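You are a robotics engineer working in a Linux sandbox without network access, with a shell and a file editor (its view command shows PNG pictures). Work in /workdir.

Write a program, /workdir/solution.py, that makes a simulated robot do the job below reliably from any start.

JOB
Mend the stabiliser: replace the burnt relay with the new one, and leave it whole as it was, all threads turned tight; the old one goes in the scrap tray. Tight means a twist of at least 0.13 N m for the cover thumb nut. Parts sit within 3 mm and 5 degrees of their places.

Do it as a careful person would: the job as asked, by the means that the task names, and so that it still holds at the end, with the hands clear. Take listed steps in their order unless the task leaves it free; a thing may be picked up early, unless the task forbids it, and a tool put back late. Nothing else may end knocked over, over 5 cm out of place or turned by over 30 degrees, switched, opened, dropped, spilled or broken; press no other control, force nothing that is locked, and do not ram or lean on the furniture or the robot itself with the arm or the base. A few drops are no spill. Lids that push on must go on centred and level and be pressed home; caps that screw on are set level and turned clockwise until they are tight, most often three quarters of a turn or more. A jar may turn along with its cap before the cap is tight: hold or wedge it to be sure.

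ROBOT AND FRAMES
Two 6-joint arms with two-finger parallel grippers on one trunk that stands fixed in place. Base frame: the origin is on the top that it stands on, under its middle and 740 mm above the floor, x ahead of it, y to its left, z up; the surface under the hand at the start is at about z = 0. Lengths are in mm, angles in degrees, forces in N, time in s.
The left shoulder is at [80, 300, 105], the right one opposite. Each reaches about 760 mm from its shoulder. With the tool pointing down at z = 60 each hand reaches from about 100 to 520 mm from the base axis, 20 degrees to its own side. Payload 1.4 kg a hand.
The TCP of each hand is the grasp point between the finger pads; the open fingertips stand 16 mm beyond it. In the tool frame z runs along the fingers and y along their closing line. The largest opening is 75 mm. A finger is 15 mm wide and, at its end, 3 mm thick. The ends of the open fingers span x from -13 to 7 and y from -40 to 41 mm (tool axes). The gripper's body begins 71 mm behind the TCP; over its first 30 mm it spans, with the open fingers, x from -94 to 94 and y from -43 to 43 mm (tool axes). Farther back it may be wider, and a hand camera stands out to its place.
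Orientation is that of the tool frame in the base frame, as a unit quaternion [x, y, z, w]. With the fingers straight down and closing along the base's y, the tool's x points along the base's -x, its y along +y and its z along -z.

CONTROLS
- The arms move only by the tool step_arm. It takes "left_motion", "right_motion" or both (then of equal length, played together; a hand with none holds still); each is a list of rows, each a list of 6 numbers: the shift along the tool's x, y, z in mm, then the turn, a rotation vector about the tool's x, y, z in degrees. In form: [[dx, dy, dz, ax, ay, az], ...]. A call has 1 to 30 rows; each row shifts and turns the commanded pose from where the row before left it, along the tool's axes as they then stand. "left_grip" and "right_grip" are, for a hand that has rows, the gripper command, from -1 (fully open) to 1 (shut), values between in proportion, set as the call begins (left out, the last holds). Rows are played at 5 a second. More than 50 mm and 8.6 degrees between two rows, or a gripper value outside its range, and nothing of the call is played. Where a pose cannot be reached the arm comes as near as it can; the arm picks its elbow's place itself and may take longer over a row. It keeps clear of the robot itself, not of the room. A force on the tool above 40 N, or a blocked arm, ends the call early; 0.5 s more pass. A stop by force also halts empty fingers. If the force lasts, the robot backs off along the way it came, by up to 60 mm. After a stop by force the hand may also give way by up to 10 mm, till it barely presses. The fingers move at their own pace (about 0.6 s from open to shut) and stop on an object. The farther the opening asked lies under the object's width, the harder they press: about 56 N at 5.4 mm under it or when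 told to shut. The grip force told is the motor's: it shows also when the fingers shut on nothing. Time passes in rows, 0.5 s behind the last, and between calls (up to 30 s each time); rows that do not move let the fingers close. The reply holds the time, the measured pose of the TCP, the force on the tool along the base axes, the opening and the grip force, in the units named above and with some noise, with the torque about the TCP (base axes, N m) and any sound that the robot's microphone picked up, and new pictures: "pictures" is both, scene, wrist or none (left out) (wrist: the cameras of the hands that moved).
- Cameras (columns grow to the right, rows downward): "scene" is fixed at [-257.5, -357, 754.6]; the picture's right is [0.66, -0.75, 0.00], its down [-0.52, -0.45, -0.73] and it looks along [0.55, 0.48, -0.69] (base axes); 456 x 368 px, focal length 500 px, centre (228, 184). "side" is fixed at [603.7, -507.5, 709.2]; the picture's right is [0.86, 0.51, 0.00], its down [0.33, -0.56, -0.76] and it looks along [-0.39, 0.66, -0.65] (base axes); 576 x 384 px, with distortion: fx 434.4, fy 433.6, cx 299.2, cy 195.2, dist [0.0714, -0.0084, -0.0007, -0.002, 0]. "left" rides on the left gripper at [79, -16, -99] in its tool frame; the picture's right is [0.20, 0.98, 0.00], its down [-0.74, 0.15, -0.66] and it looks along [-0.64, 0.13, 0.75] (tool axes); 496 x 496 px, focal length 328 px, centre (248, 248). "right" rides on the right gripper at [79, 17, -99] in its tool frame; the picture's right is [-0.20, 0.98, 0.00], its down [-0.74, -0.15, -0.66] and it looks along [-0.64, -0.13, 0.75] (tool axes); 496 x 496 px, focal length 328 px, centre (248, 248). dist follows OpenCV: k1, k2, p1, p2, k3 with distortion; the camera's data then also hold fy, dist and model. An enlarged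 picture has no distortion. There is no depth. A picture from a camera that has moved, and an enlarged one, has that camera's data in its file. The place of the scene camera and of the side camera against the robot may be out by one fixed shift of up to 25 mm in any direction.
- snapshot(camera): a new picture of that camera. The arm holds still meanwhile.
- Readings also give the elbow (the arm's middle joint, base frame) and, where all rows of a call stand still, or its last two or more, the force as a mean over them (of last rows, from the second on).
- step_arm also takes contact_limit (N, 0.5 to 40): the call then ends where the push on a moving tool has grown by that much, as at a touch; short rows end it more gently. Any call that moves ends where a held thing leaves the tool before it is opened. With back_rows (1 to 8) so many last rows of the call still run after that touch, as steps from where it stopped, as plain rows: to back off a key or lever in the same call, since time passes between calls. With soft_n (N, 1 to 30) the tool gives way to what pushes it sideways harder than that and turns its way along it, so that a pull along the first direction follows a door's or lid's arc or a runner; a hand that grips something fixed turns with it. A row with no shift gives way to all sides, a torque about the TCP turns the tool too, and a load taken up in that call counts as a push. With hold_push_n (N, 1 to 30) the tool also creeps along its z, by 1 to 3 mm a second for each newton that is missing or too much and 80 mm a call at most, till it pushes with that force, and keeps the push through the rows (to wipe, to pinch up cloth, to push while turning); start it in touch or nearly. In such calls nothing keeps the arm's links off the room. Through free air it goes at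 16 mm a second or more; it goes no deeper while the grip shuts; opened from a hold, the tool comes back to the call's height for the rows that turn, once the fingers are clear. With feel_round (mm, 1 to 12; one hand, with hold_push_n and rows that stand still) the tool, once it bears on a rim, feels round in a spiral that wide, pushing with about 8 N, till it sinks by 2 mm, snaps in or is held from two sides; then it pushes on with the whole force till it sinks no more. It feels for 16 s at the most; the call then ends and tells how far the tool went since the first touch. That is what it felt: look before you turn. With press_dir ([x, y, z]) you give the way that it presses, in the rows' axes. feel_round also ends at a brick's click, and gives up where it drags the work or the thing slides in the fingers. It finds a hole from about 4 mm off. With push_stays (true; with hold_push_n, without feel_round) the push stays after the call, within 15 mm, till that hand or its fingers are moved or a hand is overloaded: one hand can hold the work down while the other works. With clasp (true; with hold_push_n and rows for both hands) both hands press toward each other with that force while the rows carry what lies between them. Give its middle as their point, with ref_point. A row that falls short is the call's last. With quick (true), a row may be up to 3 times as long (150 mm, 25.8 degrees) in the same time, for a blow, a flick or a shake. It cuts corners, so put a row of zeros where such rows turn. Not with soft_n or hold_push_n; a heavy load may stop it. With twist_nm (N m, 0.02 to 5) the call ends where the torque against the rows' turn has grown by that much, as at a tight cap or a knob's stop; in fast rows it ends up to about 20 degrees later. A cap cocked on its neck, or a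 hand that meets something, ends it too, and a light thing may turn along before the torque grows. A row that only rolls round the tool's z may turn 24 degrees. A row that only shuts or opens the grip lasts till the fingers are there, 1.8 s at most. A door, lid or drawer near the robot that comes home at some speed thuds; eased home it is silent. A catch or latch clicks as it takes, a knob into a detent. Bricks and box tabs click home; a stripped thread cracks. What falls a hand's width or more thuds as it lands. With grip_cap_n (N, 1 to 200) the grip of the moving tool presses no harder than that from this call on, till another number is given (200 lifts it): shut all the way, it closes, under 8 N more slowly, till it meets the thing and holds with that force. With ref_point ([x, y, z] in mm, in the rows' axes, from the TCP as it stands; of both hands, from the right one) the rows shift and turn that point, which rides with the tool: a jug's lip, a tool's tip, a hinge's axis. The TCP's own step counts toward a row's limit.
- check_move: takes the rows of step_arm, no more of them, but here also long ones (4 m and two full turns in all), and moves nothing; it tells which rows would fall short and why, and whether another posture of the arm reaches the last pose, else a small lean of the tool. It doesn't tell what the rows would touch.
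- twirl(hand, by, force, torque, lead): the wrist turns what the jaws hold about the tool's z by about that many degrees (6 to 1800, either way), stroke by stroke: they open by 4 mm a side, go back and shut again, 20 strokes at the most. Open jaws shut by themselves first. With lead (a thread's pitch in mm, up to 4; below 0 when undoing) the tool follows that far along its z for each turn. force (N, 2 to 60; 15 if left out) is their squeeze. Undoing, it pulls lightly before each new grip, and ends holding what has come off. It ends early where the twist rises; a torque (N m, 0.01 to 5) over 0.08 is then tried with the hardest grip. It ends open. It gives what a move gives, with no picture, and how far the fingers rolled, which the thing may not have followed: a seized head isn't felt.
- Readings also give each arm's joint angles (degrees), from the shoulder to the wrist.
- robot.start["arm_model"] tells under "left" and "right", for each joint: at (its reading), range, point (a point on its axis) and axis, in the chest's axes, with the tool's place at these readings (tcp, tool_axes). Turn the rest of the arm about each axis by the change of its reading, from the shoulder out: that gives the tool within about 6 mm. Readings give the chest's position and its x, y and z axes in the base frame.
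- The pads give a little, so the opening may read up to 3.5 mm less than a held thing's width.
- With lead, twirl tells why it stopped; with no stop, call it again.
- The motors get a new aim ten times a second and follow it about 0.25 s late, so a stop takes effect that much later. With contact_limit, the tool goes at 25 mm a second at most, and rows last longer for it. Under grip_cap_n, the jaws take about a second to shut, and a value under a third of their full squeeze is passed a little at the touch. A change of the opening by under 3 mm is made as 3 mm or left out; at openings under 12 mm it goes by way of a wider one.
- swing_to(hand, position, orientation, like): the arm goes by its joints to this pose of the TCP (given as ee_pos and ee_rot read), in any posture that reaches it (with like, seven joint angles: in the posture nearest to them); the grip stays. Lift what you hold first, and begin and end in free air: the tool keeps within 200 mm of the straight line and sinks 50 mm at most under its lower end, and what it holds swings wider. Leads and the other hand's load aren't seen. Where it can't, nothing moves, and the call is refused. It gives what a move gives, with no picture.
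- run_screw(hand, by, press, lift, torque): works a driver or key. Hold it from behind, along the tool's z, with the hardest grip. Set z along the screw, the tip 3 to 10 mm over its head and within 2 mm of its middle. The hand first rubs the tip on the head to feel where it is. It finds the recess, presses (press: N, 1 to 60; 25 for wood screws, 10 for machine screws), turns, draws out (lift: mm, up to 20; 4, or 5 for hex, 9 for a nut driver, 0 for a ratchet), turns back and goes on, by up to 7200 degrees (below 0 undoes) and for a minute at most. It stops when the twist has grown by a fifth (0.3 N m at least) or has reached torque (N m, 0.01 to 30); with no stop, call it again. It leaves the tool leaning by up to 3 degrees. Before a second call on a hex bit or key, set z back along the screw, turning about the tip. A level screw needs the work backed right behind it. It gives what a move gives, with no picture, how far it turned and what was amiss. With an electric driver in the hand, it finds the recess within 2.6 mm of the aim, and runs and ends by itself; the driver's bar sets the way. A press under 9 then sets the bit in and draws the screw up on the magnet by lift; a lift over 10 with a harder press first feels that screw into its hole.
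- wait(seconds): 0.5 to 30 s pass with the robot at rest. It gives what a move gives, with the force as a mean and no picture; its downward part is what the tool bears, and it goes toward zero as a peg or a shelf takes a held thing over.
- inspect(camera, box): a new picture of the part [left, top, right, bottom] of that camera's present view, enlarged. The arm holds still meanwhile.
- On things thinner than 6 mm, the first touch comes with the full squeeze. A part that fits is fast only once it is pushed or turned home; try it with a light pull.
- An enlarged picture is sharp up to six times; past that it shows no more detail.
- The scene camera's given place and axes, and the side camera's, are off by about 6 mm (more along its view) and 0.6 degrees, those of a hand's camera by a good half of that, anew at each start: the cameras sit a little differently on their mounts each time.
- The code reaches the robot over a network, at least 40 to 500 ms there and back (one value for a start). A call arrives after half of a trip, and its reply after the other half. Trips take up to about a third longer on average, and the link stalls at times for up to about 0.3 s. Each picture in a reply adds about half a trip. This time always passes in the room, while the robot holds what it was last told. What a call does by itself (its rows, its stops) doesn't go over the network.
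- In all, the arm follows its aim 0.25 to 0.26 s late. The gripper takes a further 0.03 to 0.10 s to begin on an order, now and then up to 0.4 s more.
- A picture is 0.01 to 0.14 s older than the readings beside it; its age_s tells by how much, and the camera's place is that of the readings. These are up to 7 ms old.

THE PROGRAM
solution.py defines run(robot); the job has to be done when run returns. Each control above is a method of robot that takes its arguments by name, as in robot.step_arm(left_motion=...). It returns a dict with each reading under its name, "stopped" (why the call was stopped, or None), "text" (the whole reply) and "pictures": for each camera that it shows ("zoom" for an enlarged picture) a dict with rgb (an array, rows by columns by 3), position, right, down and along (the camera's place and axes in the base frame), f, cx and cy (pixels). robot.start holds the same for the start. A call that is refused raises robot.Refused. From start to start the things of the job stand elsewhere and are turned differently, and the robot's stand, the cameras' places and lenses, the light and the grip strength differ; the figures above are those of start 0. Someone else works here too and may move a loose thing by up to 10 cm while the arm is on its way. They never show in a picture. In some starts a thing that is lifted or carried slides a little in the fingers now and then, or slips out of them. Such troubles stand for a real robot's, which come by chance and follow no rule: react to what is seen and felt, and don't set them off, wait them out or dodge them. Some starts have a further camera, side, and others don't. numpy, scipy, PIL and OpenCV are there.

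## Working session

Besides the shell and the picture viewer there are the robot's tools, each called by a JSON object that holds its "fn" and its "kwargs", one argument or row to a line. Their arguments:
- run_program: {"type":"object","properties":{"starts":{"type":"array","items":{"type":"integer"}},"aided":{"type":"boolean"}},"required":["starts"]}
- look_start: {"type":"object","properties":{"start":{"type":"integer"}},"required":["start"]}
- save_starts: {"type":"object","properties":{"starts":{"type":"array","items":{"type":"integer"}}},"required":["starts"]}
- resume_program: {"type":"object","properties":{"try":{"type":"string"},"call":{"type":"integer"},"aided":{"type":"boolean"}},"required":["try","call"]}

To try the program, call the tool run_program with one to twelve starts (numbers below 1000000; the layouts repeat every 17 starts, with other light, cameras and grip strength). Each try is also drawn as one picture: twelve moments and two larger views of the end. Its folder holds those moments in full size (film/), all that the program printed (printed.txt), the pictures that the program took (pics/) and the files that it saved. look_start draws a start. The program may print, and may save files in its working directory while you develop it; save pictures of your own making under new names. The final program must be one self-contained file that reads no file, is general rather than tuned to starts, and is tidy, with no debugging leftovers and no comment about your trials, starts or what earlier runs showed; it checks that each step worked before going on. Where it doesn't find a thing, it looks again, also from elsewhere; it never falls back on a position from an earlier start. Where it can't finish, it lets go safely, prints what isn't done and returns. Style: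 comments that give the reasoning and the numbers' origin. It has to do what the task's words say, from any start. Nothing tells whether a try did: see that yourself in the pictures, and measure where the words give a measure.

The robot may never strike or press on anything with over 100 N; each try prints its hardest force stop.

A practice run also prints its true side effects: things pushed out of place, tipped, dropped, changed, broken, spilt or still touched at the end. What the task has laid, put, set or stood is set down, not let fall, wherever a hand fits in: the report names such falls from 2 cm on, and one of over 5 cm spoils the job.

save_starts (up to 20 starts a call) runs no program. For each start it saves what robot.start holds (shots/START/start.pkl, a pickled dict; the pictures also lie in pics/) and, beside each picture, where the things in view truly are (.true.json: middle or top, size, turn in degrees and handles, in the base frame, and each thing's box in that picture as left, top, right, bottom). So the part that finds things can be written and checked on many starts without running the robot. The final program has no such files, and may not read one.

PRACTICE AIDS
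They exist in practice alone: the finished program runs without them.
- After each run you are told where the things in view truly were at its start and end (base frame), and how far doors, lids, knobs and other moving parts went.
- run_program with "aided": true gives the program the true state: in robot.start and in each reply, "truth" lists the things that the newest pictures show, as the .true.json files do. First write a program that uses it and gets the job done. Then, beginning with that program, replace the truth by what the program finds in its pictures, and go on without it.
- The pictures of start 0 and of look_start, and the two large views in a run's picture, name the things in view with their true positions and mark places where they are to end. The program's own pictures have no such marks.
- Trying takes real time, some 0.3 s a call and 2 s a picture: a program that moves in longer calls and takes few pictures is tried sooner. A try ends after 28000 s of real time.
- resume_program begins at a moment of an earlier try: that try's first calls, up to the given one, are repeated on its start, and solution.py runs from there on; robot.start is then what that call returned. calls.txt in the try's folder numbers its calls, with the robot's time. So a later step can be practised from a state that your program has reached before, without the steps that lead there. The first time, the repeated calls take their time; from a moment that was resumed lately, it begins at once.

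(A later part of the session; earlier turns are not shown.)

```bash
cd /workdir && cat src/h_hands.py
```

```text
# ---------------------------------------------------------------- handling

def relay_grasps():
    """A relay is taken by either pair of faces, from its top or at any slant. Best is a grasp whose
    TCP is 5 mm short of the axis, 29 mm up the case: the fingertips then stay off the table when it
    lies. The others are for cramped places, and cost a fee."""
    yaw, slant, kind = grid(range(0, 360, 90), range(-130, 131, 10), range(4))
    height, short, fee = np.array([(29, 5, 0), (16, 5, 2), (26, 13, 2), (26, 22, 4)], float)[kind.astype(int)].T
    return tool_pose(vector(z=height), yaw, slant) @ shift(z=-short), fee


# Grasps are poses of the tool in the thing's own axes. A nut is taken with the fingertips 3 mm
# over its underside. The wrist can't point straight down at the height to which the cover has to
# be lifted, so its handle is taken at a slant.
GRASPS = {"cover": (tool_pose(146 * EZ, *grid((-90, 90), range(0, 51, 5))), 0),
          **dict.fromkeys(NUTS, (tool_pose(19 * EZ, np.arange(0, 360, 15)), 0)),
          **dict.fromkeys(("new relay", "burnt relay"), relay_grasps())}
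# Heights of a part over its place: where it is clear of everything, where it first meets what it
# fits into, and below which it must have gone in.
HEIGHTS = {"cover": (125, 27, 3), **dict.fromkeys(NUTS, (32, 11, 8)),
           **dict.fromkeys(("new relay", "burnt relay"), (50, 14, 8.5))}
# Where a part doesn't go in, it is aimed again, and then around that aim.
SEARCH = np.vstack([np.zeros((2, 3)), 1.5 * bearing(np.array([0, 180, 90, 270])), 3 * bearing(np.arange(45, 360, 90))])


class Hands(Eyes):
    """Picks things up, sets them down and puts them into each other."""

    def hold(self, arm, name, grasp):
        arm.held, arm.grasp = name, grasp
        arm.load = carry_balls(inv(grasp), balls_of(BOXES[name], 25 if name == "cover" else 8))
        self.room.take(name)

    def let_go(self, arm):
        name = arm.held
        self.room.put(name, self.home(name) if name in self.fitted else arm.T @ inv(arm.grasp))
        arm.empty()
        arm.rest(3, grip=GRIPS[name][1])

    def check_hold(self, arm):
        """Finds how the thing sits in the fingers now. The pads fix its middle and its faces, but
        it can slide and turn between them."""
        name = arm.held
        view = self.close_up(arm, name, arm.T @ inv(arm.grasp), 3)
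        A = np.kron(np.eye(2), arm.grasp[:3, :3])
        A[:3, 3:] = np.cross(place(arm.grasp), A[:3, :3].T).T * np.pi / 180
        fits = [fit_edges([view], SHAPES[name], view.tool @ inv(arm.grasp), A @ np.diag(np.square(slide)) @ A.T)
                for slide in ([1.5, 0.6, 1.5, 0.7, 2, 0.7], [6, 0.6, 6, 0.7, 10, 0.7])]
        fit = fits[1] if fits[1].merit > fits[0].merit + 0.1 else fits[0]
        if fit.merit > 0.45:
            self.hold(arm, name, inv(fit.T) @ view.tool)

    def pick(self, arm, name, grasp):
        """Comes down on the thing, looks at it from there and shuts the jaws on it."""
        self.park(self.other(arm))
        arm.go(arm.nearest(shift(z=40) @ self.room[name] @ grasp), grip=GRIPS[name][1])
        T = self.confirm(arm, name) @ grasp
        arm.move(shift(z=30) @ T, tries=1)
        arm.move(shift(z=13) @ T, tries=1)
        if arm.lower(T, 1.5, 6) > 4:
            raise Lost(name, "was in the fingers' way")
        T = self.confirm(arm, name, 1.0, 1.0) @ grasp
        arm.rest(3, grip=0, grip_cap_n=200)
        if abs(arm.opening - GRIPS[name][0]) > 3:
            raise Lost(name, f"isn't between the jaws, which read {arm.opening:.0f} mm")
        # The jaws have centred it and squared it up.
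        self.hold(arm, name, grasp @ screw(unscrew(inv(T) @ arm.T) * [1, 0, 1, 0, 1, 0]))

    def lift(self, arm, by=40.0):
        """Straight up. With a load it goes in stages, each of which steers it back over its place."""
        start = arm.T
        for z in [z for z in (8, 16, 26, 40, 60, 90) if z < by - 5 and arm.held] + [by]:
            arm.move(shift(z=z) @ start, tries=1, mm=10)

    def carry_over(self, arm, goal, height):
        arm.go(arm.nearest(shift(z=height) @ goal @ arm.grasp), 0.7)
        self.check_hold(arm)

    def set_down(self, arm, goal):
        """Lowers what the hand holds to the pose goal until it rests, and lets go."""
        name = arm.held
        self.carry_over(arm, goal, 40)
        arm.move(shift(z=12) @ goal @ arm.grasp, tries=2)
        if arm.lower(goal @ arm.grasp, -5, 4, 3) > 8:
            raise Stuck(f"something is in the way of the {name}")
        self.let_go(arm)
        self.room.put(name, settled(name, goal, self.room[name]))
        self.lift(arm)

    def insert(self, arm, base, local):
        """Lowers what the hand holds into its place local on the thing base, and returns that
        pose as the hand's camera sees it."""
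        name = arm.held
        clear, rim, inside = HEIGHTS[name]
        self.carry_over(arm, self.room[base] @ local, clear)
        goal = self.confirm(arm, base) @ local
        for offset in SEARCH:
            arm.move(shift(z=rim + 14) @ pose(offset) @ goal @ arm.grasp, mm=10)
            self.check_hold(arm)
            goal = self.confirm(arm, base, 1.0, 1.0) @ local
            # The pins of a relay need up to 10 N.
            if arm.lower(pose(offset) @ goal @ arm.grasp, inside, 12, rim) <= inside:
                return goal
        raise Stuck(f"the {name} doesn't go in")

    # -- choosing grasps and places

    def costs(self, arm, name, places, grasps):
        """What speaks against each grasp of the thing at each of these places."""
        tools = places[:, None] @ grasps
        usable = (abs(tools[..., 2, 1]) < 0.3) & (tools[..., 2, 2] < -0.3)
        cost = np.full(usable.shape, np.inf)
        cost[usable] = arm.cost(tools[usable], GRIPS[name][1], (name,))
        return cost

    def rests(self, name, step):
        """Free places on the table for the thing, and how much each is in the way of other work."""
        stance = stances(name)[0]
        radius = norm(carry(stance, corners(*BOXES[name][0]))[:, :2], axis=1).max()
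        x, y = grid(np.arange(100, 460, step), np.arange(-550, 551, step))
        space = self.room.gap(np.c_[x, y, np.full((len(x), 2), (20, radius))][:, None], (name, "table"))
        free = (space > 25) & (abs(y) + radius < 620)
        places = shift(x[free], y[free])[:, None] @ spin(z=np.arange(0, 360, 20)) @ stance
        return places.reshape(-1, 4, 4), np.repeat(np.maximum(size(name) / 2 + 75 - space[free], 0) / 25, 18)

    def put_aside(self, arm):
        name = arm.held
        places, cost = self.rests(name, 50)
        cost = cost + self.costs(arm, name, places, arm.grasp[None])[:, 0]
        cost += norm(arm.solve(places @ arm.grasp)[0] - arm.q, axis=1) / 100
        if not np.isfinite(cost.min()):
            raise Stuck(f"there is no place for the {name}")
        self.set_down(arm, places[cost.argmin()])
        self.confirm(arm, name)

    def next_move(self, name, toll):
        """The arm and grasp that the thing is to be taken with, and where it then has to be set
        down to be taken anew (None if it needn't). toll(arm, grasps) tells what speaks against
        holding it so in the end. The plan is made backward from there: the new relay may be stood
        in its holder, twice if need be, and before that anything may be turned on the table."""
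        grasps, fees = GRASPS[name]
        here = np.array([self.costs(arm, name, self.room[name][None], grasps)[0] for arm in self.arms])
        ahead = np.array([toll(arm, grasps) for arm in self.arms]) + fees
        stops = np.zeros(ahead.shape + (4, 4))
        stands = self.room["holder"] @ STAND @ spin(z=np.arange(0, 360, 15))
        for places, cramped in [(stands, 0)] * 2 * (name == "new relay") + [self.rests(name, 100)]:
            if np.isfinite(here + ahead).any():
                break
            cost = np.full((len(places),) + ahead.shape, np.inf)
            for k, arm in enumerate(self.arms):
                wanted = np.isfinite(here[k]) | np.isfinite(ahead[k]) | (places is stands)
                cost[:, k, wanted] = self.costs(arm, name, places, grasps[wanted])
            way = norm(place(places) - place(self.room[name]), axis=1)
            through = cost + fees + ((cost + ahead).min((1, 2)) + cramped / 2 + way / 150 + 3)[:, None, None]
            better = through.min(0) < ahead
            stops[better], ahead[better] = places[through.argmin(0)[better]], through.min(0)[better]
        k, g = np.unravel_index((here + ahead).argmin(), here.shape)
        if not np.isfinite(here + ahead)[k, g]:
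            raise Stuck(f"no hand can take the {name} to its place")
        return self.arms[k], grasps[g], stops[k, g] if stops[k, g].any() else None

    def fetch(self, name, toll):
        """Returns the arm that holds the thing, free of everything, in a grasp that toll allows."""
        for arm in self.arms:
            if arm.held == name and np.isfinite(toll(arm, arm.grasp[None])[0]):
                return arm
            if arm.held:
                self.put_aside(arm)
        for _ in range(5):
            arm, grasp, stop = self.next_move(name, toll)
            self.pick(arm, name, grasp)
            height = HEIGHTS[name][0] if name in self.fitted else 40
            self.fitted.discard(name)
            self.lift(arm, height)
            if stop is None:
                return arm
            if name == "new relay" and stop[2, 2] > 0.9:
                self.stand_up(arm, inv(self.room["holder"]) @ stop)
            else:
                self.set_down(arm, stop)
            self.examine(name, arm)
        raise Stuck(f"the {name} can't be got into the right grasp")

    def examine(self, name, first=None):
        if name == "new relay" and self.room[name][2, 2] > 0.9:
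            self.read_key(name, first)
        else:
            self.study(name, first)

    def stand_up(self, arm, local):
        name, goal = arm.held, self.insert(arm, "holder", local)
        arm.lower(goal @ arm.grasp, -3, 4, 3)
        self.let_go(arm)
        self.room.put(name, settled(name, self.room["holder"] @ local, self.room[name]))
        self.lift(arm)

    def retreat(self):
        """Leaves all things at rest, and the hands empty and parked."""
        for arm in sorted(self.arms, key=lambda arm: not arm.held):
            arm.ease()
            if arm.held in self.fitted:
                self.let_go(arm)
            elif not arm.held and arm.opening > 3:
                arm.rest(3, grip=max(arm.opening + 10, 38))
        for arm in self.arms:
            if arm.gap(arm.q) < 20:
                self.lift(arm, HEIGHTS[arm.held][0] if arm.held else 40)
        for arm in sorted(self.arms, key=lambda arm: bool(arm.held)):
            if arm.held:
                self.put_aside(arm)
            self.park(arm)
```

```bash
cd /workdir && cat src/k_job.py src/z_dbg.py; cat ed.py dev.py
```

```text
# ----------------------------------------------------------------- the job

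class Job(Hands):
    """Each step can be begun again after retreat(), whatever came of the attempt before."""

    # -- the thumb nuts

    def nut_rolls(self, arm, name):
        """The widest range through which this hand can roll while it stands upright on the nut."""
        rolls, centre = np.arange(-116, 117, 4.0), place(self.home(name)) + 20 * EZ
        q = arm.nearest(arm.facing(centre, 0, rolls))
        T = arm.true_pose(q)
        free = (arm.gap(q, GRIPS[name][1], ("cover", "chassis", *NUTS, "arms")) > 8) & (abs(q[:, 5]) < arm.high[5] - 5)
        runs, n = ndimage.label(free & (between(T[:, :3, 2], -EZ) < 4) & (norm(place(T) - centre, axis=1) < 1.5))
        best = max((rolls[runs == k + 1] for k in range(n)), key=len, default=[0])
        return best[0], best[-1]

    def nut_toll(self, arm, name):
        low, high = self.nut_rolls(arm, name)
        return (224 - high + low + 0.2 * norm(place(self.home(name)) - arm.base)) / 40 if high - low > 60 else np.inf

    def stroke(self, arm, name, centre, start, end, squeeze=200, **options):
        """Takes the nut anew with the hand rolled to start, and turns it to end. While the nut
        is held the hand isn't steered by its readings, which would bend the stud's way."""
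        arm.roll(start, GRIPS[name][1])
        arm.move(arm.facing(centre, 0, start), tol=1.2, tries=2)
        stopped = arm.roll(end, 0, grip_cap_n=squeeze, **options)
        if abs(arm.opening - GRIPS[name][0]) > 3:
            arm.rest(2, grip=GRIPS[name][1])
            self.confirm(arm, "cover")
            self.fitted.discard(name)
            raise Lost(name, "isn't on its stud")
        return stopped

    def undo(self, name):
        """The thread has a pitch of 1 mm and is about six turns long."""
        if name not in self.fitted:
            return self.clear_away(name)
        arm = min(self.arms, key=lambda arm: self.nut_toll(arm, name))
        if not np.isfinite(self.nut_toll(arm, name)):
            raise Stuck(f"no hand can turn the {name}")
        low, high = self.nut_rolls(arm, name)
        roll, centre = np.clip(0, low, high), place(self.home(name)) + 20 * EZ
        self.park(self.other(arm))
        arm.go(arm.nearest(arm.facing(centre + 28 * EZ, 0, roll)), grip=GRIPS[name][1])
        for height in (22, 0):
            centre = carry(self.confirm(arm, "cover", 2, 1), STUDS[NUTS.index(name)] + (COVER_TOP + 20) * EZ)
            arm.move(arm.facing(centre + height * EZ, 0, roll), tries=2)
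        for turns in np.arange(0, 9, (high - low) / 360):
            self.stroke(arm, name, centre + min(turns, 6) * EZ, high, low)
            if turns > 4.5:
                # A nut that is still on its thread holds the hand back from a pull of 14 mm.
                before = arm.T
                arm.lean(14 * EZ)
                if arm.T[2, 3] > before[2, 3] + 4:
                    self.fitted.discard(name)
                    self.hold(arm, name, tool_pose(20 * EZ, 0))
                    self.lift(arm, 16)
                    return self.put_aside(arm)
                arm.lean(-14 * EZ)
        raise Stuck(f"the {name} doesn't come off")

    def clear_away(self, name):
        """Sets a thing on the table if it has fallen on something else."""
        if middle(name, self.room[name])[2] > size(name) + 10:
            self.put_aside(self.fetch(name, lambda arm, grasps: np.zeros(len(grasps))))

    def screw_on(self, name):
        if name in self.fitted:
            self.undo(name)
        arm = self.fetch(name, lambda arm, grasps: np.full(len(grasps), self.nut_toll(arm, name)))
        low, high = self.nut_rolls(arm, name)
        seat = pose(STUDS[NUTS.index(name)] + COVER_TOP * EZ)
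        held = arm.facing(place(self.home(name)), 0, np.clip(-40, low, high)) @ inv(arm.grasp)
        goal = self.insert(arm, "cover", seat @ spin(z=heading((inv(self.room["cover"]) @ held)[:3, 0])))
        self.fitted.add(name)
        self.let_go(arm)
        centre, turns, friction = place(goal) + 20 * EZ, 0.0, []
        while True:
            if turns > 9:
                raise Stuck(f"the {name} doesn't take its thread")
            # A grip of 30 N slips at 0.1 to 0.3 N m, which spares the thread if the stop comes late.
            stopped = self.stroke(arm, name, centre + max(4 - turns, 0) * EZ, low, high, 30, twist_nm=0.12)
            turns += max(arm.rolled() - low, 60) / 360
            if not stopped:
                friction.append(arm.torque[2])
            elif turns > 3 and self.tighten(arm, name, centre, np.clip(-60, low, high), np.median(friction)):
                break
        arm.rest(2, grip=GRIPS[name][1])
        self.lift(arm, 30)
        seat = self.confirm(arm, "cover") @ seat
        fit = self.fit(self.close_up(arm, name, seat, 3), name, seat, [0.5, 0.5, 3, 1, 1, 0])
        if fit.merit > 0.5 and fit.T[2, 3] > seat[2, 3] + 2:
            raise Stuck(f"the {name} is tight before it is down")

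    def tighten(self, arm, name, centre, roll, friction):
        """Twists by 0.21 N m more than the free nut took, which is 1.6 times what is asked. The
        steps get so short that the wrist's spring can't overshoot that by much."""
        self.stroke(arm, name, centre, roll, roll)
        for _ in range(25):
            missing = friction + 0.21 - arm.torque[2]
            if missing < 0:
                return True
            arm.lean((0, 0, 0), -np.clip(1 + missing / 0.07, 0, 4) * EZ)
        return False

    # -- the cover

    def cover_toll(self, arm, grasps):
        """The cover catches on the studs unless it stays level all the way up."""
        home = self.home("cover")
        level = arm.solve(shift(z=HEIGHTS["cover"][0]) @ home @ grasps)[1] > 3
        cost = self.costs(arm, "cover", home[None], grasps)[0] + (between(grasps[:, :3, 2], -EZ) / 45) ** 2
        return np.where(level, cost, np.inf)

    def take_cover_off(self):
        if "cover" in self.fitted:
            self.put_aside(self.fetch("cover", self.cover_toll))

    def look_inside(self):
        """Closed, the stabiliser looks the same from both sides; now it shows which is which.
        The new relay's key has to face as the burnt one's does."""
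        camera, guesses = self.study("chassis"), self.room["chassis"] @ spin(z=np.array([0, 180]))
        view = self.close_up(camera, "chassis", guesses[0], 3)
        same, turned = (self.fit(view, "chassis", T, [2, 2, 0, 0, 0, 1]).merit for T in guesses)
        if turned > same + 0.04:
            self.places.update({name: spin(z=180) @ self.places[name] for name in ("cover", *NUTS)})
            self.put("chassis", guesses[1])
        self.read_key("burnt relay")
        quarters = np.round(heading((inv(self.room["chassis"]) @ self.room["burnt relay"])[:3, 0]) / 90)
        self.places["new relay"] = self.places["burnt relay"] = SEAT @ spin(z=90 * quarters)

    def put_cover_on(self):
        if "cover" in self.fitted:
            self.take_cover_off()
        # The hand's camera won't see past the cover, so it has its look at the chassis first.
        self.study("chassis", self.next_move("cover", self.cover_toll)[0])
        arm = self.fetch("cover", self.cover_toll)
        goal = self.insert(arm, "chassis", self.places["cover"])
        self.fitted.add("cover")
        arm.lower(goal @ arm.grasp, -4, 5, 3)
        self.let_go(arm)
        self.lift(arm)
        self.study("cover", arm)

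    # -- the relays

    def tray_poses(self):
        """Poses in which the burnt relay leans on the tray's floor, so that it comes to lie in the
        middle when let go, and how far it sinks then. It is 66 mm long."""
        yaw, slant, face = grid(range(0, 360, 15), range(30, 91, 15), range(0, 360, 90))
        T = spin(z=yaw) @ shift(-33) @ spin(y=slant) @ spin(z=face) @ shift(z=-PIN_TIP)
        lowest = carry(T, np.vstack([corners(*box) for box in RELAY_BOXES]))[..., 2].min(-1)
        T = self.room["tray"] @ shift(z=4 - lowest) @ T
        return T, carry(T, RELAY_MIDDLE * EZ)[:, 2] - 21.5

    def tray_costs(self, arm, grasps):
        T, fall = self.tray_poses()
        return self.costs(arm, "burnt relay", T, grasps) + fall[:, None] / 8

    def hold_down_pose(self, arm, others):
        """Where the shut fingers can press on the transformer, as near to the socket as the
        balls of the other arm allow."""
        x, y, yaw, tilt, roll = rng.uniform([2, 0, -35, 15, -100], [14, 50, 35, 60, 100], (4000, 5)).T
        tip = carry(self.room["chassis"], vector(x, y, CORE_BOX[1][2] + 7))
        T = tool_pose(tip, heading(tip - arm.base) + yaw, tilt, roll) @ shift(z=-16)
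        cost = arm.cost(T, 0) + y / 20 + (tilt / 50) ** 2
        order = np.argsort(cost)[:np.isfinite(cost).sum()]
        for part in np.array_split(order, 10):
            free = ball_gap(np.concatenate(arm.balls(arm.solve(T[part])[0], 0), -2), others) > 22
            if free.any():
                return T[part[free][0]], cost[part[free][0]]
        return None, np.inf

    def socket_toll(self, arm, grasps):
        """A relay is pulled and pushed only in a deep grasp from near its top."""
        seat, slant = self.home("new relay"), between(grasps[:, :3, 2], -EZ)
        firm = (slant < 42) & (norm(place(grasps) - 33 * EZ, axis=1) < 4.5)
        firm &= arm.solve(shift(z=HEIGHTS["new relay"][0] + 15) @ seat @ grasps)[1] > 0
        name = "burnt relay" if "burnt relay" in self.fitted else "new relay"
        return np.where(firm, self.costs(arm, name, seat[None], grasps)[0] + (slant / 35) ** 2, np.inf)

    def plan_pull(self):
        seat, grasps, plans = self.home("burnt relay"), GRASPS["burnt relay"][0], []
        for arm in self.arms:
            cost = self.socket_toll(arm, grasps)
            for g in np.argsort(cost)[:min(5, np.isfinite(cost).sum())]:
                swept = np.concatenate(arm.balls(arm.solve(shift(z=[0, 35, 70]) @ seat @ grasps[g])[0], 50), -2)
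                press, more = self.hold_down_pose(self.other(arm), swept.reshape(-1, 4))
                plans.append((cost[g] + more + min(self.tray_costs(arm, grasps[g, None]).min(), 8), arm, grasps[g], press))
        cost, *plan = min(plans, key=lambda plan: plan[0], default=(np.inf,))
        if not np.isfinite(cost):
            raise Stuck("no hand reaches the burnt relay")
        return plan

    def pull(self):
        """The socket holds the relay with more than the 18 N that tip the stabiliser, so one hand
        holds that down while the other pulls."""
        if "burnt relay" not in self.fitted:
            return
        arm, grasp, press = self.plan_pull()
        helper = self.other(arm)
        self.pick(arm, "burnt relay", grasp)
        helper.go(helper.nearest(shift(z=20) @ press), grip=0)
        helper.move(press)
        start = arm.T
        for n in range(30):
            pull = -arm.force[2]
            wanted = np.clip(pull + 3, 15, 32)
            for _ in range(12):
                if helper.force[2] < wanted - 1.5:
                    helper.bear(wanted + 1, press)
            # A twist on the plug jams its pins, so the hand turns the way the twist pushes it; at
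            # the most that the arm may pull, it rocks the plug instead.
            rock = 3 * bearing(90 * n + 45) * (pull > 32)
            arm.lean(EZ * np.clip(1.5 * (35 - pull), 0, 9 if pull < 12 else 5), np.clip(6 * arm.torque, -2, 2) + rock)
            if arm.T[2, 3] > start[2, 3] + 14 and arm.force[2] > -10:
                break
        else:
            raise Stuck("the burnt relay doesn't come out")
        self.fitted.discard("burnt relay")
        helper.ease()
        self.lift(helper, 30)
        arm.move(shift(z=HEIGHTS["burnt relay"][0]) @ start, tries=2)
        self.park(helper)

    def scrap(self):
        name = "burnt relay"
        arm = self.fetch(name, lambda arm, grasps: self.tray_costs(arm, grasps).min(0))
        self.carry_over(arm, self.tray_poses()[0][self.tray_costs(arm, arm.grasp[None]).argmin()], 60)
        self.confirm(arm, "tray", 5, 5)
        self.set_down(arm, self.tray_poses()[0][self.tray_costs(arm, arm.grasp[None]).argmin()])
        self.check_tray(arm)

    def check_tray(self, first=None):
        """The burnt relay is dark where the tray is bright red, and covers a fifth of it."""
        tray = self.room["tray"]
        camera = self.visit(place(tray) + 30 * EZ, (170, 260), (60, 88), skip=("burnt relay",), first=first) or self.cameras[0]
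        points = carry(self.confirm(camera, "tray", 5, 5), vector(*grid(range(-40, 41, 3), range(-50, 51, 3)), 21))
        view = self.close_up(camera, "tray", tray, 5)
        uv = view.project(points)
        red = view.colour(uv[view.shows(uv)])[:, 0]
        if (red < 0.5 * np.percentile(red, 75)).mean() < 0.1:
            raise Lost("burnt relay", "isn't in the tray")

    def plug(self):
        name = "new relay"
        if name in self.fitted:
            arm = min(self.arms, key=lambda arm: self.socket_toll(arm, GRASPS[name][0]).min())
            self.pick(arm, name, GRASPS[name][0][self.socket_toll(arm, GRASPS[name][0]).argmin()])
            goal = self.confirm(arm, "chassis") @ self.places[name]
        else:
            self.examine(name)
            arm = self.fetch(name, self.socket_toll)
            goal = self.insert(arm, "chassis", self.places[name])
            self.fitted.add(name)
        upright = pose(place(arm.T), goal @ arm.grasp)
        arm.sounds.clear()
        for _ in range(25):
            if arm.bear(38, upright) or "snap" in arm.sounds:
                break
        arm.ease()
        height = (arm.T @ inv(arm.grasp))[2, 3] - goal[2, 3]
        self.let_go(arm)
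        self.lift(arm)
        if "snap" not in arm.sounds and height > 1.2:
            raise Stuck("the new relay doesn't snap home")
        self.confirm(arm, name, 1, 1)

    # -- the whole

    def steps(self):
        return [("survey the table", self.survey), ("find the parts", self.find_parts),
                *((f"undo the {nut}", lambda nut=nut: self.undo(nut)) for nut in NUTS),
                ("take the cover off", self.take_cover_off), ("look inside", self.look_inside),
                ("pull the burnt relay", self.pull), ("put it in the scrap tray", self.scrap),
                ("plug the new relay in", self.plug), ("put the cover on", self.put_cover_on),
                *((f"tighten the {nut}", lambda nut=nut: self.screw_on(nut)) for nut in NUTS),
                ("clear the hands", self.retreat)]

    def recover(self, trouble):
        self.retreat()
        if isinstance(trouble, Lost) and self.surveyed:
            name = self.outside() if trouble.name in ("chassis", *self.fitted) else trouble.name
            self.find(name)
            self.study(name)

    def attempt(self, step, tries=6):
        trouble = None
        for _ in range(tries):
            try:
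                if trouble:
                    self.recover(trouble)
                return step()
            except Stuck as error:
                trouble = error
                print(f"Trouble: {trouble}.")
        raise trouble


def run(robot):
    job = Job(robot)
    steps = job.steps()
    for k, (_, step) in enumerate(steps):
        try:
            job.attempt(step)
        except Stuck:
            print("Not done:", ", ".join(words for words, _ in steps[k:]) + ".")
            job.retreat()
            return
    print("Done.")

import pickle,time,sys,traceback
np.set_printoptions(precision=1,suppress=True,linewidth=190)
LOG=[];VERB=2;RESUME=None;STOP=None;CALLS=[0];LAST={};TRUTH={}
class Proxy:
    def __init__(s,robot,start=None):s.r=robot;s.start=start or robot.start;s.Refused=robot.Refused
    def __getattr__(s,k):
        f=getattr(s.r,k)
        def g(**kw):
            r=f(**kw);CALLS[0]+=1;LAST.update({k:r[k] for k in r if k!='pictures'})
            for t in r.get('truth',[]):
                if 'centre' in t:TRUTH[t['name']+(str(int(t['centre'][1]>TRUTH.get('voltage stabiliser',{'centre':[0,0]})['centre'][1])) if 'nut' in t['name'] else '')]=dict(t,t=r.get('t',LAST.get('t')))
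            if k=='step_arm' and (r.get('stopped') or r.get('heard')):print('   !',r['t'],(r.get('stopped') or '')[:120],r.get('heard') or '',stack())
            return r
        return g
def stack():
    f=sys._getframe(1);o=[]
    while f:
        if f.f_code.co_filename==stack.__code__.co_filename and f.f_code.co_name not in('g','stack','w','run','attempt','<lambda>','<listcomp>','fit_edges','fit','play','trace','follow'):o.append(f.f_code.co_name)
        f=f.f_back
    return '/'.join(o[::-1])
def keep(tag,v,**k):
    LOG.append(dict(tag=tag,jpg=cv2.imencode('.png',np.uint8(np.clip(v.rgb+.5,0,255)))[1] if not LOG or LOG[-1].get('id')!=id(v) else None,id=id(v),f=v.f,c=v.c,T=v.T,hidden=np.packbits(v.hidden),tool=getattr(v,'tool',None),t=LAST.get('t'),**k));HOLD[:]=[v]
HOLD=[]
def dump(): pickle.dump(LOG,open('log.pkl','wb'))
_fit=fit_edges
def fit_edges(views,shape,T,spread,search=True):
    f=_fit(views,shape,T,spread,search);fr=sys._getframe(1);name=''
    while fr and not name:name=fr.f_locals.get('name','');fr=fr.f_back
    st=stack()
    for v in views:keep(st+':'+str(name),v,fit=f.T,guess=T,spread=spread,quality=f.quality,count=f.count,edges=shape(carry(inv(f.T),place(v.T))).astype(np.float32))
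    if VERB>2 or VERB>1 and 'identify' not in st and 'calibrate' not in st:print(f'   [{len(LOG)-1}]',st[-48:],name,round(f.quality,2),f.count,unscrew(inv(T)@f.T))
    return f
def wrap_method(cls,name,after):
    f=getattr(cls,name)
    def w(self,*a,**k):
        r=f(self,*a,**k);after(self,r,*a,**k);return r
    setattr(cls,name,w)
TN={'new relay':'new relay','burnt relay':'burnt relay','holder':'relay holder','tray':'scrap tray','cover':'stabiliser cover','chassis':'voltage stabiliser'}
def tr(n):
    t=TRUTH.get(TN.get(n,n));return (t['centre'],t['yaw'],t['tilt']) if t else ''
wrap_method(Eyes,'find',lambda s,r,n:print('  found',n,LAST['t'],middle(n,s.room[n]),round(float(heading(s.room[n][:3,2 if abs(s.room[n][2,2])<.5 else 0]))),'truth',tr(n)))
wrap_method(Eyes,'identify',lambda s,r,c,n,spot:VERB>1 and print(f'   [{len(LOG)-1}] identify',getattr(c,'name',None) or c.side,n,spot,round(r[0].merit,2),r[0].count))
wrap_method(Eyes,'put_leaflet',lambda s,r,T,m:print('  leaflet',carry(T,[0,141,0])[:2]+48*T[[1,0],0]*[-1,1]*-1,round(float(heading(T[:3,0]))),'truth',tr('leaflet')))
wrap_method(Eyes,'calibrate_arms',lambda s,r:print('  S',unscrew(s.room['chassis']),tr('chassis'),*[a.errors for a in s.arms],*[place(inv(a.given_mount)@a.mount) for a in s.arms]))
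wrap_method(Arm,'lower',lambda s,r,T,*a:VERB>1 and print('   lower',stack()[-30:],a,unscrew(T@inv(s.T))[3:],place(s.T)-place(T),s.force))
_cc=np.corrcoef
def _c(a,b):
    r=_cc(a,b);print(f'   key {r[0,1]:.2f}',end='');return r
np.corrcoef=_c
wrap_method(Eyes,'read_key',lambda s,r,n,*a:print(' ->',n,round(float(heading(s.room[n][:3,0]))),tr(n)))
wrap_method(Job,'tighten',lambda s,r,a,n,c,roll,fr:print('  tight',r,round(fr,2),a.torque[2],a.opening,round(a.rolled()-roll)))
wrap_method(Job,'stroke',lambda s,r,a,n,c,*x,**k:VERB>1 and print('   stroke',x,place(a.T)-c,a.force,a.torque[2],a.opening,round(a.rolled()),[t['centre'][2] for k,t in TRUTH.items() if 'nut' in k][:0]))
def gs(g):return f'b{between(g[:3,2],-EZ):.0f} {place(g)}'
wrap_method(Hands,'next_move',lambda s,r,n,t:print('  move',n,r[0].side,gs(r[1]),None if r[2] is None else place(r[2])))
wrap_method(Hands,'set_down',lambda s,r,a,g:print('  set down',place(g),round(float(between(g[:3,2],EZ)))))
wrap_method(Job,'plan_pull',lambda s,r:print('  pull',r[0].side,gs(r[1]),place(r[2]),between(r[2][:3,2],-EZ).round()))
def _lean(s,r,way,twist=None):
    st=stack()
    if VERB>1 and ('pull' in st and s.held or 'plug' in st):print('   lean',st[-20:],s.side[0],place(s.T),s.force,s.torque*10,s.opening,[a.force[2] for a in s.room.arms if a is not s])
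wrap_method(Arm,'lean',_lean)
def state(job):
    return dict(start=job.arms[0].robot.start,things=dict(job.room.things),table=job.room.table,calls=CALLS[0],rng=rng.bit_generator.state,
      arms=[{k:v for k,v in a.__dict__.items() if k in('errors','mount','load','held','grasp','doubt')} for a in job.arms],
      cams=[(c.error,c.doubt) for c in job.cameras],more={k:(v.copy() if hasattr(v,'copy') else v) for k,v in job.__dict__.items() if k not in('robot','room','arms','cameras')})
def restore(robot,st):
    j=Job(Proxy(robot,st['start']));j.room.things=st['things'];j.room.table=st['table'];CALLS[0]=st['calls'];rng.bit_generator.state=st['rng']
    for a,d in zip(j.arms,st['arms']):a.__dict__.update(d);a.set_errors(a.errors);a.note(robot.start)
    for c,(e,d) in zip(j.cameras,st['cams']):c.error,c.doubt=e,d
    LAST['t']=robot.start['t'];j.__dict__.update(st['more']);return j
def run(robot):
    states={};k0=0;LAST['t']=0
    if RESUME:
        import glob
        k0=RESUME[1];job=restore(robot,pickle.load(open(glob.glob(f'/workdir/runs/{RESUME[0]}*/states.pkl')[0],'rb'))[k0])
    else:job=Job(Proxy(robot))
    steps=job.steps();t0=time.time()
    try:
        for k,(words,step) in list(enumerate(steps))[k0:STOP]:
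            states[k]=state(job);print(f'== {k} {words} call {CALLS[0]} t {LAST["t"]} real {time.time()-t0:.0f}')
            try:job.attempt(step,TRIES)
            except Stuck:
                print('NOT DONE',words);traceback.print_exc(limit=-3,file=sys.stdout);job.retreat();return
        states[k+1]=state(job);print(f'== END call {CALLS[0]} t {LAST["t"]} real {time.time()-t0:.0f}')
    finally:dump();pickle.dump(states,open('states.pkl','wb'))
TRIES=3
def sub(f,a,b):
    f='/workdir/src/'+f;s=open(f).read(); assert s.count(a)==1,(f,s.count(a),a); open(f,'w').write(s.replace(a,b))
def between_(f,a,b,new):
    f='/workdir/src/'+f;s=open(f).read(); i=s.index(a);j=s.index(b,i); open(f,'w').write(s[:i]+new+s[j:])
import glob,pickle,sys
from PIL import Image
from mont import mont
exec(''.join(open(f).read() for f in sorted(glob.glob('/workdir/src/[a-y]_*.py'))))
np.set_printoptions(precision=2,suppress=True,linewidth=170)
def show(view,items,sc=1,gamma=.7):
    im=(255*(np.clip(view.rgb,0,255)/255.)**gamma).astype(np.uint8)
    im[(view.hidden>0)&(cv2.erode(view.hidden,np.ones((3,3)))==0)]=(255,0,255)
    if sc!=1: im=cv2.resize(im,None,fx=sc,fy=sc,interpolation=cv2.INTER_CUBIC)
    for shape,T in items:
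        loc=inv(view.T)@T
        f=edge_profiles(view,loc,shape(inv(loc)[:3,3]),8)
        if f is None: continue
        off,tr=edge_offsets(f[0],f[1],1.5)
        for uv,o,t in zip(f[4],off,tr):
            col=(0,255,0) if t>0 and abs(o)<1.2 else (255,0,0)
            cv2.circle(im,tuple(int(x) for x in ((uv+.5)*sc-.5)*16),14,col,-1,cv2.LINE_AA,4)
    return Image.fromarray(im)
def load(r): return pickle.load(open(glob.glob(f'/workdir/runs/{r}*/log.pkl')[0],'rb'))
def keepmask(view,T,edges):
    X = carry(T, edges[:, :3]);uv = view.pixel(X)
    along = view.pixel(X + 0.01 * edges[:, 3:6] @ T[:3, :3].T) - uv
    return (X[:, 2] > 20) & view.shows(uv) & (np.linalg.norm(along, axis=1) * X[:, 2] > 0.002 * view.f)
def refine(groups,D,sig,gates=(3,3,2,2,1.5,1.5,1.2,1.2),verbose=True):
    """groups: dicts(views=[(view,shape(eye,D))],T,cov,[T0]); D: dict of params; sig: dict of prior sigmas"""
    names=list(sig);D=dict(D);D0=dict(D);n=len(names)
    for g in groups: g.setdefault('T0',g['T'].copy())
    for gate in gates:
        S=np.diag([1/sig[k]**2 for k in names]);b=S@np.array([D0[k]-D[k] for k in names]);back=[];rs=[]
        for g in groups:
            Js,Ks,os,ws=[],[],[],[]
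            for v,shape in g['views']:
                loc=inv(v.T)@g['T'];eye=inv(loc)[:3,3];E=shape(eye,D)
                f=edge_profiles(v,loc,E,int(max(10,3*gate)))
                if f is None: continue
                keep=keepmask(v,loc,E);off,tr=edge_offsets(f[0],f[1],gate);K=np.zeros((len(off),n))
                for i,k in enumerate(names):
                    for h in(.01,-.01):
                        E2=shape(eye,{**D,k:D[k]+h})
                        if E2.shape==E.shape:
                            d=((v.pixel(carry(loc,E2[keep,:3]))-f[4])*f[5]).sum(1)/h
                            if abs(d).max()<200:K[:,i]=d;break
                Js.append(f[2]);Ks.append(K);os.append(off);ws.append(f[3]*tr/(1+(off/(.5*gate))**2)**2)
            if not Js: back.append(None);continue
            J,K,o,w=map(np.concatenate,(Js,Ks,os,ws));rs.append((w@o**2,w.sum()))
            P=np.linalg.inv(g['cov']);H=J.T@(w[:,None]*J)+P;C=J.T@(w[:,None]*K);r=J.T@(w*o)-P@unscrew(inv(g['T0'])@g['T'])
            Hi=np.linalg.inv(H);S+=K.T@(w[:,None]*K)-C.T@Hi@C;b+=K.T@(w*o)-C.T@Hi@r;back.append((Hi,C,r))
        d=np.linalg.solve(S,b)
        for k,x in zip(names,d):D[k]+=x
        for g,bk in zip(groups,back):
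            if bk:g['T']=g['T']@screw(bk[0]@(bk[2]-bk[1]@d));g['post']=bk[0]
    rs=np.array(rs).sum(0);sd=np.sqrt(np.diag(np.linalg.inv(S)))
    if verbose:print('rms',round(np.sqrt(rs[0]/rs[1]),3),' '.join(f'{k}={D[k]:.2f}({s:.2f})' for k,s in zip(names,sd)))
    return D
def load(r):
    L=pickle.load(open(glob.glob(f'/workdir/runs/{r}*/log.pkl')[0],'rb'))
    for i,l in enumerate(L):
        if l['jpg'] is None:l['jpg']=L[i-1]['jpg']
    return L
def asview(l):
    v=View.__new__(View);v.rgb=cv2.imdecode(l['jpg'],1).astype(np.float32);v.h,v.w=v.rgb.shape[:2];v.f=l['f'];v.c=l['c'];v.T=l['T'].copy();v.tool=l['tool']
    v.hidden=np.unpackbits(l['hidden'])[:v.h*v.w].reshape(v.h,v.w).copy();return v
def shows(r,idx=None,cols=4,sc=.9,out='v/a.png'):
    L=load(r);ims=[];lab=[]
    for i in (idx or range(len(L))):
        l=L[i];ims.append(show(asview(l),[(lambda e:l['edges'].astype(float),l['fit'])] if 'fit' in l else []));lab.append(f"{i} {l['tag'][-50:]} {l.get('quality',0):.2f}")
    mont(ims,out,cols,sc,lab)
if __name__=='__main__' and len(sys.argv)>2: shows(sys.argv[1],[int(x) for x in sys.argv[2:]],min(4,len(sys.argv)-2),.8 if len(sys.argv)>5 else 1)
```

```bash
cd /workdir && ls runs | tail -5; ls runs/032_start1* | head -30; grep -n -A60 "== 8" runs/032_start1*/printed.txt | cut -c1-220 | head -120
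```

```text
030_start9
031_start0
032_start1
032_start2
032_start6
calls.txt
film
film.png
log.pkl
pics
printed.txt
solution.py
states.pkl
98:== 8 plug the new relay in call 350 t 522.0 real 598
99-   [88] plug/examine/study/confirm new relay 0.49 154 [-0.8  0.2  0.  -0.1 -0.  -0.2]
100-  move new relay left b50 [-0.  -3.8 19.2] [175.6 263.9  24. ]
101-   [89] plug/fetch/pick/confirm new relay 0.42 189 [ 0.6  0.5 -2.8  0.   1.7  0.1]
102-Trouble: the new relay doesn't show in its place.
103-   [105] identify scene new relay [184.   0.  62.] 0.33 171
104-   [121] identify scene new relay [200.   72.  103.4] 0.41 138
105-   [137] identify scene new relay [-12. 112.   0.] 0.85 105
106-  found new relay 555.8 [  0.2 120.7  17.5] -131 truth ([7.0, 127.0, 18.0], -131.0, 90)
107-   [138] recover/study/confirm new relay 0.77 184 [-0.7  0.7 -1.8 -0.2  0.7  0.1]
108-   [139] plug/examine/study/confirm new relay 0.75 185 [ 1.   0.3 -0.3 -0.2 -0.3 -0.1]
109-  move new relay left b110 [-0.  -4.7 27.3] [115.  552.6  17.5]
110-   [140] plug/fetch/pick/confirm new relay 0.66 171 [-2.3 -0.4  1.   0.1 -0.2  0.2]
111-   lower plug/fetch/pick (1.5, 6) [-0.1  0.3  0.9] [-0.8  2.  36.9] [-0.3  0.1  0.8]
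112-Trouble: the new relay was in the fingers' way.
113-   [156] identify scene new relay [184.   0.  62.] 0.35 180
114-   [172] identify scene new relay [196.   76.  103.4] 0.44 138
115-   [188] identify scene new relay [-12. 112.   0.] 0.82 104
116-  found new relay 598.5 [  0.2 120.7  17.5] -131 truth ([7.0, 127.0, 18.0], -131.0, 90)
117-   [189] recover/study/confirm new relay 0.73 184 [ 0.8  0.4 -2.  -0.2  0.7 -0.1]
118-   [190] plug/examine/study/confirm new relay 0.77 184 [-1.1  1.2 -0.1 -0.2  0.  -0.1]
119-  move new relay left b110 [-0.  -4.7 27.3] [115.  552.6  17.5]
120-   [191] plug/fetch/pick/confirm new relay 0.81 175 [-1.  -0.4  1.4 -0.  -0.4  0.3]
121-   lower plug/fetch/pick (1.5, 6) [ 0.1  0.1 -1.3] [ 5.1  0.6 52.1] [ 0.7 -0.7  0.9]
122-Trouble: the new relay was in the fingers' way.
123-NOT DONE plug the new relay in
124-Traceback (most recent call last):
125-  File "solution.py", line 1852, in plug
126-    arm = self.fetch(name, self.socket_toll)
127-  File "solution.py", line 1556, in fetch
128-    self.pick(arm, name, grasp)
129-    ~~~~~~~~~^^^^^^^^^^^^^^^^^^
130-  File "solution.py", line 1446, in pick
131-    raise Lost(name, "was in the fingers' way")
132-<run_path>.Lost: the new relay was in the fingers' way
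```

```bash
cd /workdir && grep -n -A70 "== 6" runs/032_start6*/printed.txt | cut -c1-220 | head -100; nproc; free -g
```

```text
70:== 6 pull the burnt relay call 266 t 478.4 real 518
71-  pull right b20 [-0.  -1.7 33.7] [261.6 -73.2 118.8] 58.0
72-   [80] pull/pick/confirm burnt relay 0.67 116 [-1.6  0.4 -0.5 -0.1  0.1 -0.1]
73-   lower pull/pick (1.5, 6) [-0.  -0.1  0.2] [-0.5 -0.3  1. ] [3.2 1.9 1.1]
74-   [81] pull/pick/confirm burnt relay 0.82 118 [-0.3  0.3 -0.5 -0.   0.2  0.3]
75-   lean pull/_lean r [ 240.9 -136.3   99.8] [-1.5 -1.  -7.8] [ 0.9 -0.4 -0.2] 34.3 [np.float64(11.0)]
76-   lean pull/_lean r [ 240.9 -137.   100.5] [ -2.   -0.7 -14.5] [ 1.2 -0.3 -0.3] 34.3 [np.float64(14.9)]
77-   ! 545.5 stopped in row 4 (left hand): the arm was blocked (hand on something outside); the commanded pose is now the measured on  pull/bear/lean
78-   lean pull/_lean r [ 241.2 -136.4  100.1] [-1.7 -0.6 -5.1] [ 0.6 -0.7 -0.2] 34.3 [np.float64(11.0)]
79-   lean pull/_lean r [ 241.6 -136.8  100.2] [ -2.2   0.5 -12.4] [ 0.8 -0.8 -0.6] 34.3 [np.float64(14.0)]
80-   lean pull/_lean r [ 241.8 -137.3  100.4] [ -2.1   1.4 -14.3] [ 0.9 -0.6 -0.5] 34.3 [np.float64(13.2)]
81-   lean pull/_lean r [ 241.6 -137.4  100.7] [  1.2   1.5 -17.2] [ 1.2 -0.6  0.1] 34.3 [np.float64(16.1)]
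82-   ! 584.4 stopped in row 4 (left hand): the arm was blocked (hand on something outside); the commanded pose is now the measured on  pull/bear/lean
83-   lean pull/_lean r [ 242.  -136.5  100.1] [-1.4 -0.7 -5.3] [ 1.1 -0.6 -0.3] 34.3 [np.float64(11.6)]
84-   lean pull/_lean r [ 242.1 -136.7  100.4] [ -2.   -0.5 -12.8] [ 1.  -0.4 -0.5] 34.3 [np.float64(13.5)]
85-   lean pull/_lean r [ 241.9 -137.   100.7] [ -2.9  -0.2 -16.3] [ 1.3 -0.1 -0.5] 34.3 [np.float64(14.4)]
86-   ! 619.9 stopped in row 4 (left hand): the arm was blocked (hand on something outside); the commanded pose is now the measured on  pull/bear/lean
87-   lean pull/_lean r [ 242.7 -136.2  100.3] [-1.5  0.2 -5.5] [ 0.7 -0.4 -0.2] 34.3 [np.float64(11.7)]
88-   lean pull/_lean r [ 242.2 -136.7  100.6] [ -1.9   0.7 -12.4] [ 0.7 -0.4 -0.9] 34.3 [np.float64(14.1)]
89-   lean pull/_lean r [ 242.2 -137.   100.8] [ -2.8   1.9 -15. ] [ 1.1 -0.9 -0.2] 34.3 [np.float64(13.5)]
90-   ! 656.9 stopped in row 4 (left hand): the arm was blocked (hand on something outside); the commanded pose is now the measured on  pull/bear/lean
91-   lean pull/_lean r [ 243.  -136.5  100.3] [-1.3  0.3 -3.7] [ 0.5 -0.8 -0.3] 34.3 [np.float64(8.4)]
92-   lean pull/_lean r [ 242.4 -136.7  100.6] [ -1.9   0.5 -11.5] [ 1.1 -0.4 -0.4] 34.3 [np.float64(13.2)]
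93-   lean pull/_lean r [ 242.3 -137.2  100.9] [ -2.9   0.4 -18. ] [ 1.6 -0.4 -0.8] 34.3 [np.float64(13.0)]
94-   ! 694.4 stopped in row 4 (left hand): the arm was blocked (hand on something outside); the commanded pose is now the measured on  pull/bear/lean
95-   lean pull/_lean r [ 243.1 -136.2  100.5] [-1.6  1.4 -3.6] [ 0.4 -0.3  0.2] 34.3 [np.float64(8.3)]
96-   lean pull/_lean r [ 242.7 -136.4  100.8] [ -2.6   0.3 -11.5] [ 1.  -0.5 -0.2] 34.3 [np.float64(13.4)]
97-   ! 723.3 stopped in row 4 (left hand): the arm was blocked (hand on something outside); the commanded pose is now the measured on  pull/bear/lean
98-   lean pull/_lean r [ 242.9 -135.9  100.6] [-2.3 -0.9 -8.5] [ 1.  -0.6 -0.8] 34.3 [np.float64(11.2)]
99-   lean pull/_lean r [ 242.9 -136.7  101.1] [ -4.6  -1.1 -16. ] [ 4.  -4.7 -1.1] 34.3 [np.float64(14.0)]
100-   ! 758.9 stopped in row 4 (left hand): the arm was blocked (hand on something outside); the commanded pose is now the measured on  pull/bear/lean
101-   lean pull/_lean r [ 243.7 -136.3  101.1] [ 2.2  2.1 -2.9] [0.  0.3 0. ] 34.3 [np.float64(8.6)]
102-   lean pull/_lean r [ 243.4 -136.7  101.1] [ -0.4   1.3 -10.5] [ 0.7 -0.4 -0.2] 34.3 [np.float64(13.2)]
103-   lean pull/_lean r [ 242.9 -137.2  101.4] [ -3.2   0.1 -18.7] [ 1.6 -0.5 -0.6] 34.3 [np.float64(14.2)]
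104-   ! 796.0 stopped in row 4 (left hand): the arm was blocked (hand on something outside); the commanded pose is now the measured on  pull/bear/lean
105-   lean pull/_lean r [ 243.7 -136.3  100.9] [-0.8  0.6 -5.3] [ 0.9 -1.  -0.5] 34.3 [np.float64(10.1)]
106-   lean pull/_lean r [ 243.5 -136.6  101.2] [  0.    0.9 -10.6] [ 1.4 -0.7 -0.3] 34.3 [np.float64(14.4)]
107-   lean pull/_lean r [ 243.2 -137.1  101.5] [ -1.8   2.  -16.2] [ 1.1 -0.8 -1.1] 34.3 [np.float64(14.1)]
108-   ! 833.2 stopped in row 4 (left hand): the arm was blocked (hand on something outside); the commanded pose is now the measured on  pull/bear/lean
109-   lean pull/_lean r [ 244.1 -136.3  101. ] [-1.7  0.2 -5.9] [ 0.8 -0.5 -0.5] 34.3 [np.float64(7.9)]
110-   lean pull/_lean r [ 243.6 -136.3  101.4] [ -0.6  -0.1 -12. ] [ 1.6 -0.5  0.2] 34.3 [np.float64(12.6)]
111-   lean pull/_lean r [ 243.3 -136.8  101.6] [ -0.7   0.6 -14.5] [ 1.2 -0.5 -0.4] 34.3 [np.float64(13.2)]
112-   lean pull/_lean r [ 243.4 -137.4  101.6] [ -1.1   1.6 -18.3] [ 1.1 -0.9 -0.8] 34.3 [np.float64(16.0)]
113-   ! 870.2 stopped in row 4 (left hand): the arm was blocked (hand on something outside); the commanded pose is now the measured on  pull/bear/lean
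114-   lean pull/_lean r [ 243.9 -136.3  101.2] [-1.2  0.4 -4.8] [ 0.9 -0.5 -0.2] 34.3 [np.float64(11.9)]
115-Trouble: the burnt relay doesn't come out.
116-  pull right b20 [-0.  -1.7 33.7] [254.7 -68.8 119.8] 54.0
117-   [82] pull/pick/confirm burnt relay 0.44 115 [ 1.9  0.7  0.  -0.   0.2 -4.2]
118-Trouble: the burnt relay doesn't show in its place.
119-   [99] identify scene chassis [212. -84.   0.] 0.84 432
120-  found chassis 936.0 [250.9 -87.7  23. ] 0 truth ([253.0, -90.0, 67.0], -90.0, 0)
121-   [100] recover/study/confirm chassis 0.92 318 [ 0.2 -0.8  0.4  0.   0.2  0.1]
122-  pull right b20 [-1.7  0.  33.7] [264.  -60.5 121.6] 45.0
123-   [101] pull/pick/confirm burnt relay 0.73 114 [ 2.4  0.3  0.9 -0.4 -0.  -0.6]
124-   lower pull/pick (1.5, 6) [-0.  -0.3 -0.3] [-0.5  0.2 -3.3] [1.2 1.5 2. ]
125-   [102] pull/pick/confirm burnt relay 0.76 99 [ 1.1 -0.9  0.2  0.1  0.   0.6]
126-   lean pull/_lean r [ 240.4 -134.3   97. ] [-1.2 -1.7 -7.4] [ 0.4 -1.5  0.4] 34.3 [np.float64(11.4)]
127-   lean pull/_lean r [ 240.2 -134.2   97.4] [ -0.7  -1.3 -14.9] [ 1.4 -1.6  0.3] 34.3 [np.float64(13.6)]
128-   ! 1003.8 stopped in row 4 (left hand): the arm was blocked (hand on something outside); the commanded pose is now the measured on  pull/bear/lean
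129-   lean pull/_lean r [ 240.1 -133.6   97. ] [ 0.1 -0.3 -4.4] [ 0.4 -0.4  0.5] 34.3 [np.float64(11.6)]
130-   lean pull/_lean r [ 240.4 -134.2   97.2] [ -1.1  -1.3 -12.1] [ 1.  -1.6  0.3] 34.3 [np.float64(15.2)]
131-   lean pull/_lean r [ 240.  -134.    97.4] [  0.2  -1.2 -14.8] [ 1.2 -1.5  0.3] 34.3 [np.float64(14.4)]
132-   ! 1036.1 stopped in row 4 (left hand): the arm was blocked (hand on something outside); the commanded pose is now the measured on  pull/bear/lean
133-   lean pull/_lean r [ 240.4 -133.9   96.9] [-0.8 -1.2 -6.3] [ 0.6 -0.8  0. ] 34.3 [np.float64(11.0)]
134-   lean pull/_lean r [ 239.9 -133.6   97.4] [  1.   -0.8 -12.7] [ 1.4 -0.5  0.9] 34.3 [np.float64(13.3)]
135-   ! 1065.2 stopped in row 4 (left hand): the arm was blocked (hand on something outside); the commanded pose is now the measured on  pull/bear/lean
136-   lean pull/_lean r [ 240.2 -133.7   97.1] [-0.3 -0.9 -5.3] [ 0.6 -0.8  0.1] 34.3 [np.float64(10.8)]
137-   lean pull/_lean r [ 240.1 -133.8   97.4] [  0.7   0.6 -11.8] [ 0.8 -1.   0.4] 34.3 [np.float64(15.0)]
138-   lean pull/_lean r [ 239.6 -134.3   97.7] [ -0.7  -1.2 -19.3] [ 2.4 -3.   0.6] 34.3 [np.float64(14.2)]
139-   ! 1099.0 stopped in row 4 (left hand): the arm was blocked (hand on something outside); the commanded pose is now the measured on  pull/bear/lean
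140-   lean pull/_lean r [ 240.4 -133.7   97.3] [-0.4 -2.3 -5.7] [ 0.6 -1.2  0.3] 34.3 [np.float64(10.9)]
2
               total        used        free      shared  buff/cache   available
Mem:               3           0           3           0           0           3
Swap:              0           0           0
```

```bash
cd /workdir && head -5 runs/032_start1*/calls.txt | cut -c1-400; awk '$1+0>=365 && $1+0<=400' runs/032_start1*/calls.txt | cut -c1-330; ls runs/032_start1*/pics | wc -l
```

```text
1 1.4 s step_arm
2 2.8 s step_arm
3 2.9 s snapshot
4 4.8 s step_arm
5 6.4 s step_arm
365 549.8 s step_arm
366 551.8 s step_arm
367 553.8 s step_arm
368 555.8 s step_arm
369 555.9 s snapshot
370 556.3 s inspect
371 557.4 s inspect
372 558.5 s inspect
373 560.4 s step_arm
374 562.0 s step_arm
375 563.6 s step_arm
376 565.2 s step_arm
377 565.3 s inspect
378 566.9 s step_arm
379 567.0 s inspect
380 568.9 s step_arm
381 572.3 s step_arm
382 575.3 s step_arm
383 575.4 s inspect
384 576.3 s step_arm
385 577.2 s step_arm
386 578.0 s step_arm
387 578.8 s step_arm
388 579.6 s step_arm
389 580.5 s step_arm
390 581.3 s step_arm
391 582.1 s step_arm
392 582.9 s step_arm
393 583.7 s step_arm
394 584.5 s step_arm
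395 585.3 s step_arm
396 586.1 s step_arm
397 587.5 s step_arm
398 588.8 s step_arm
399 590.2 s step_arm
400 592.5 s step_arm
154
```

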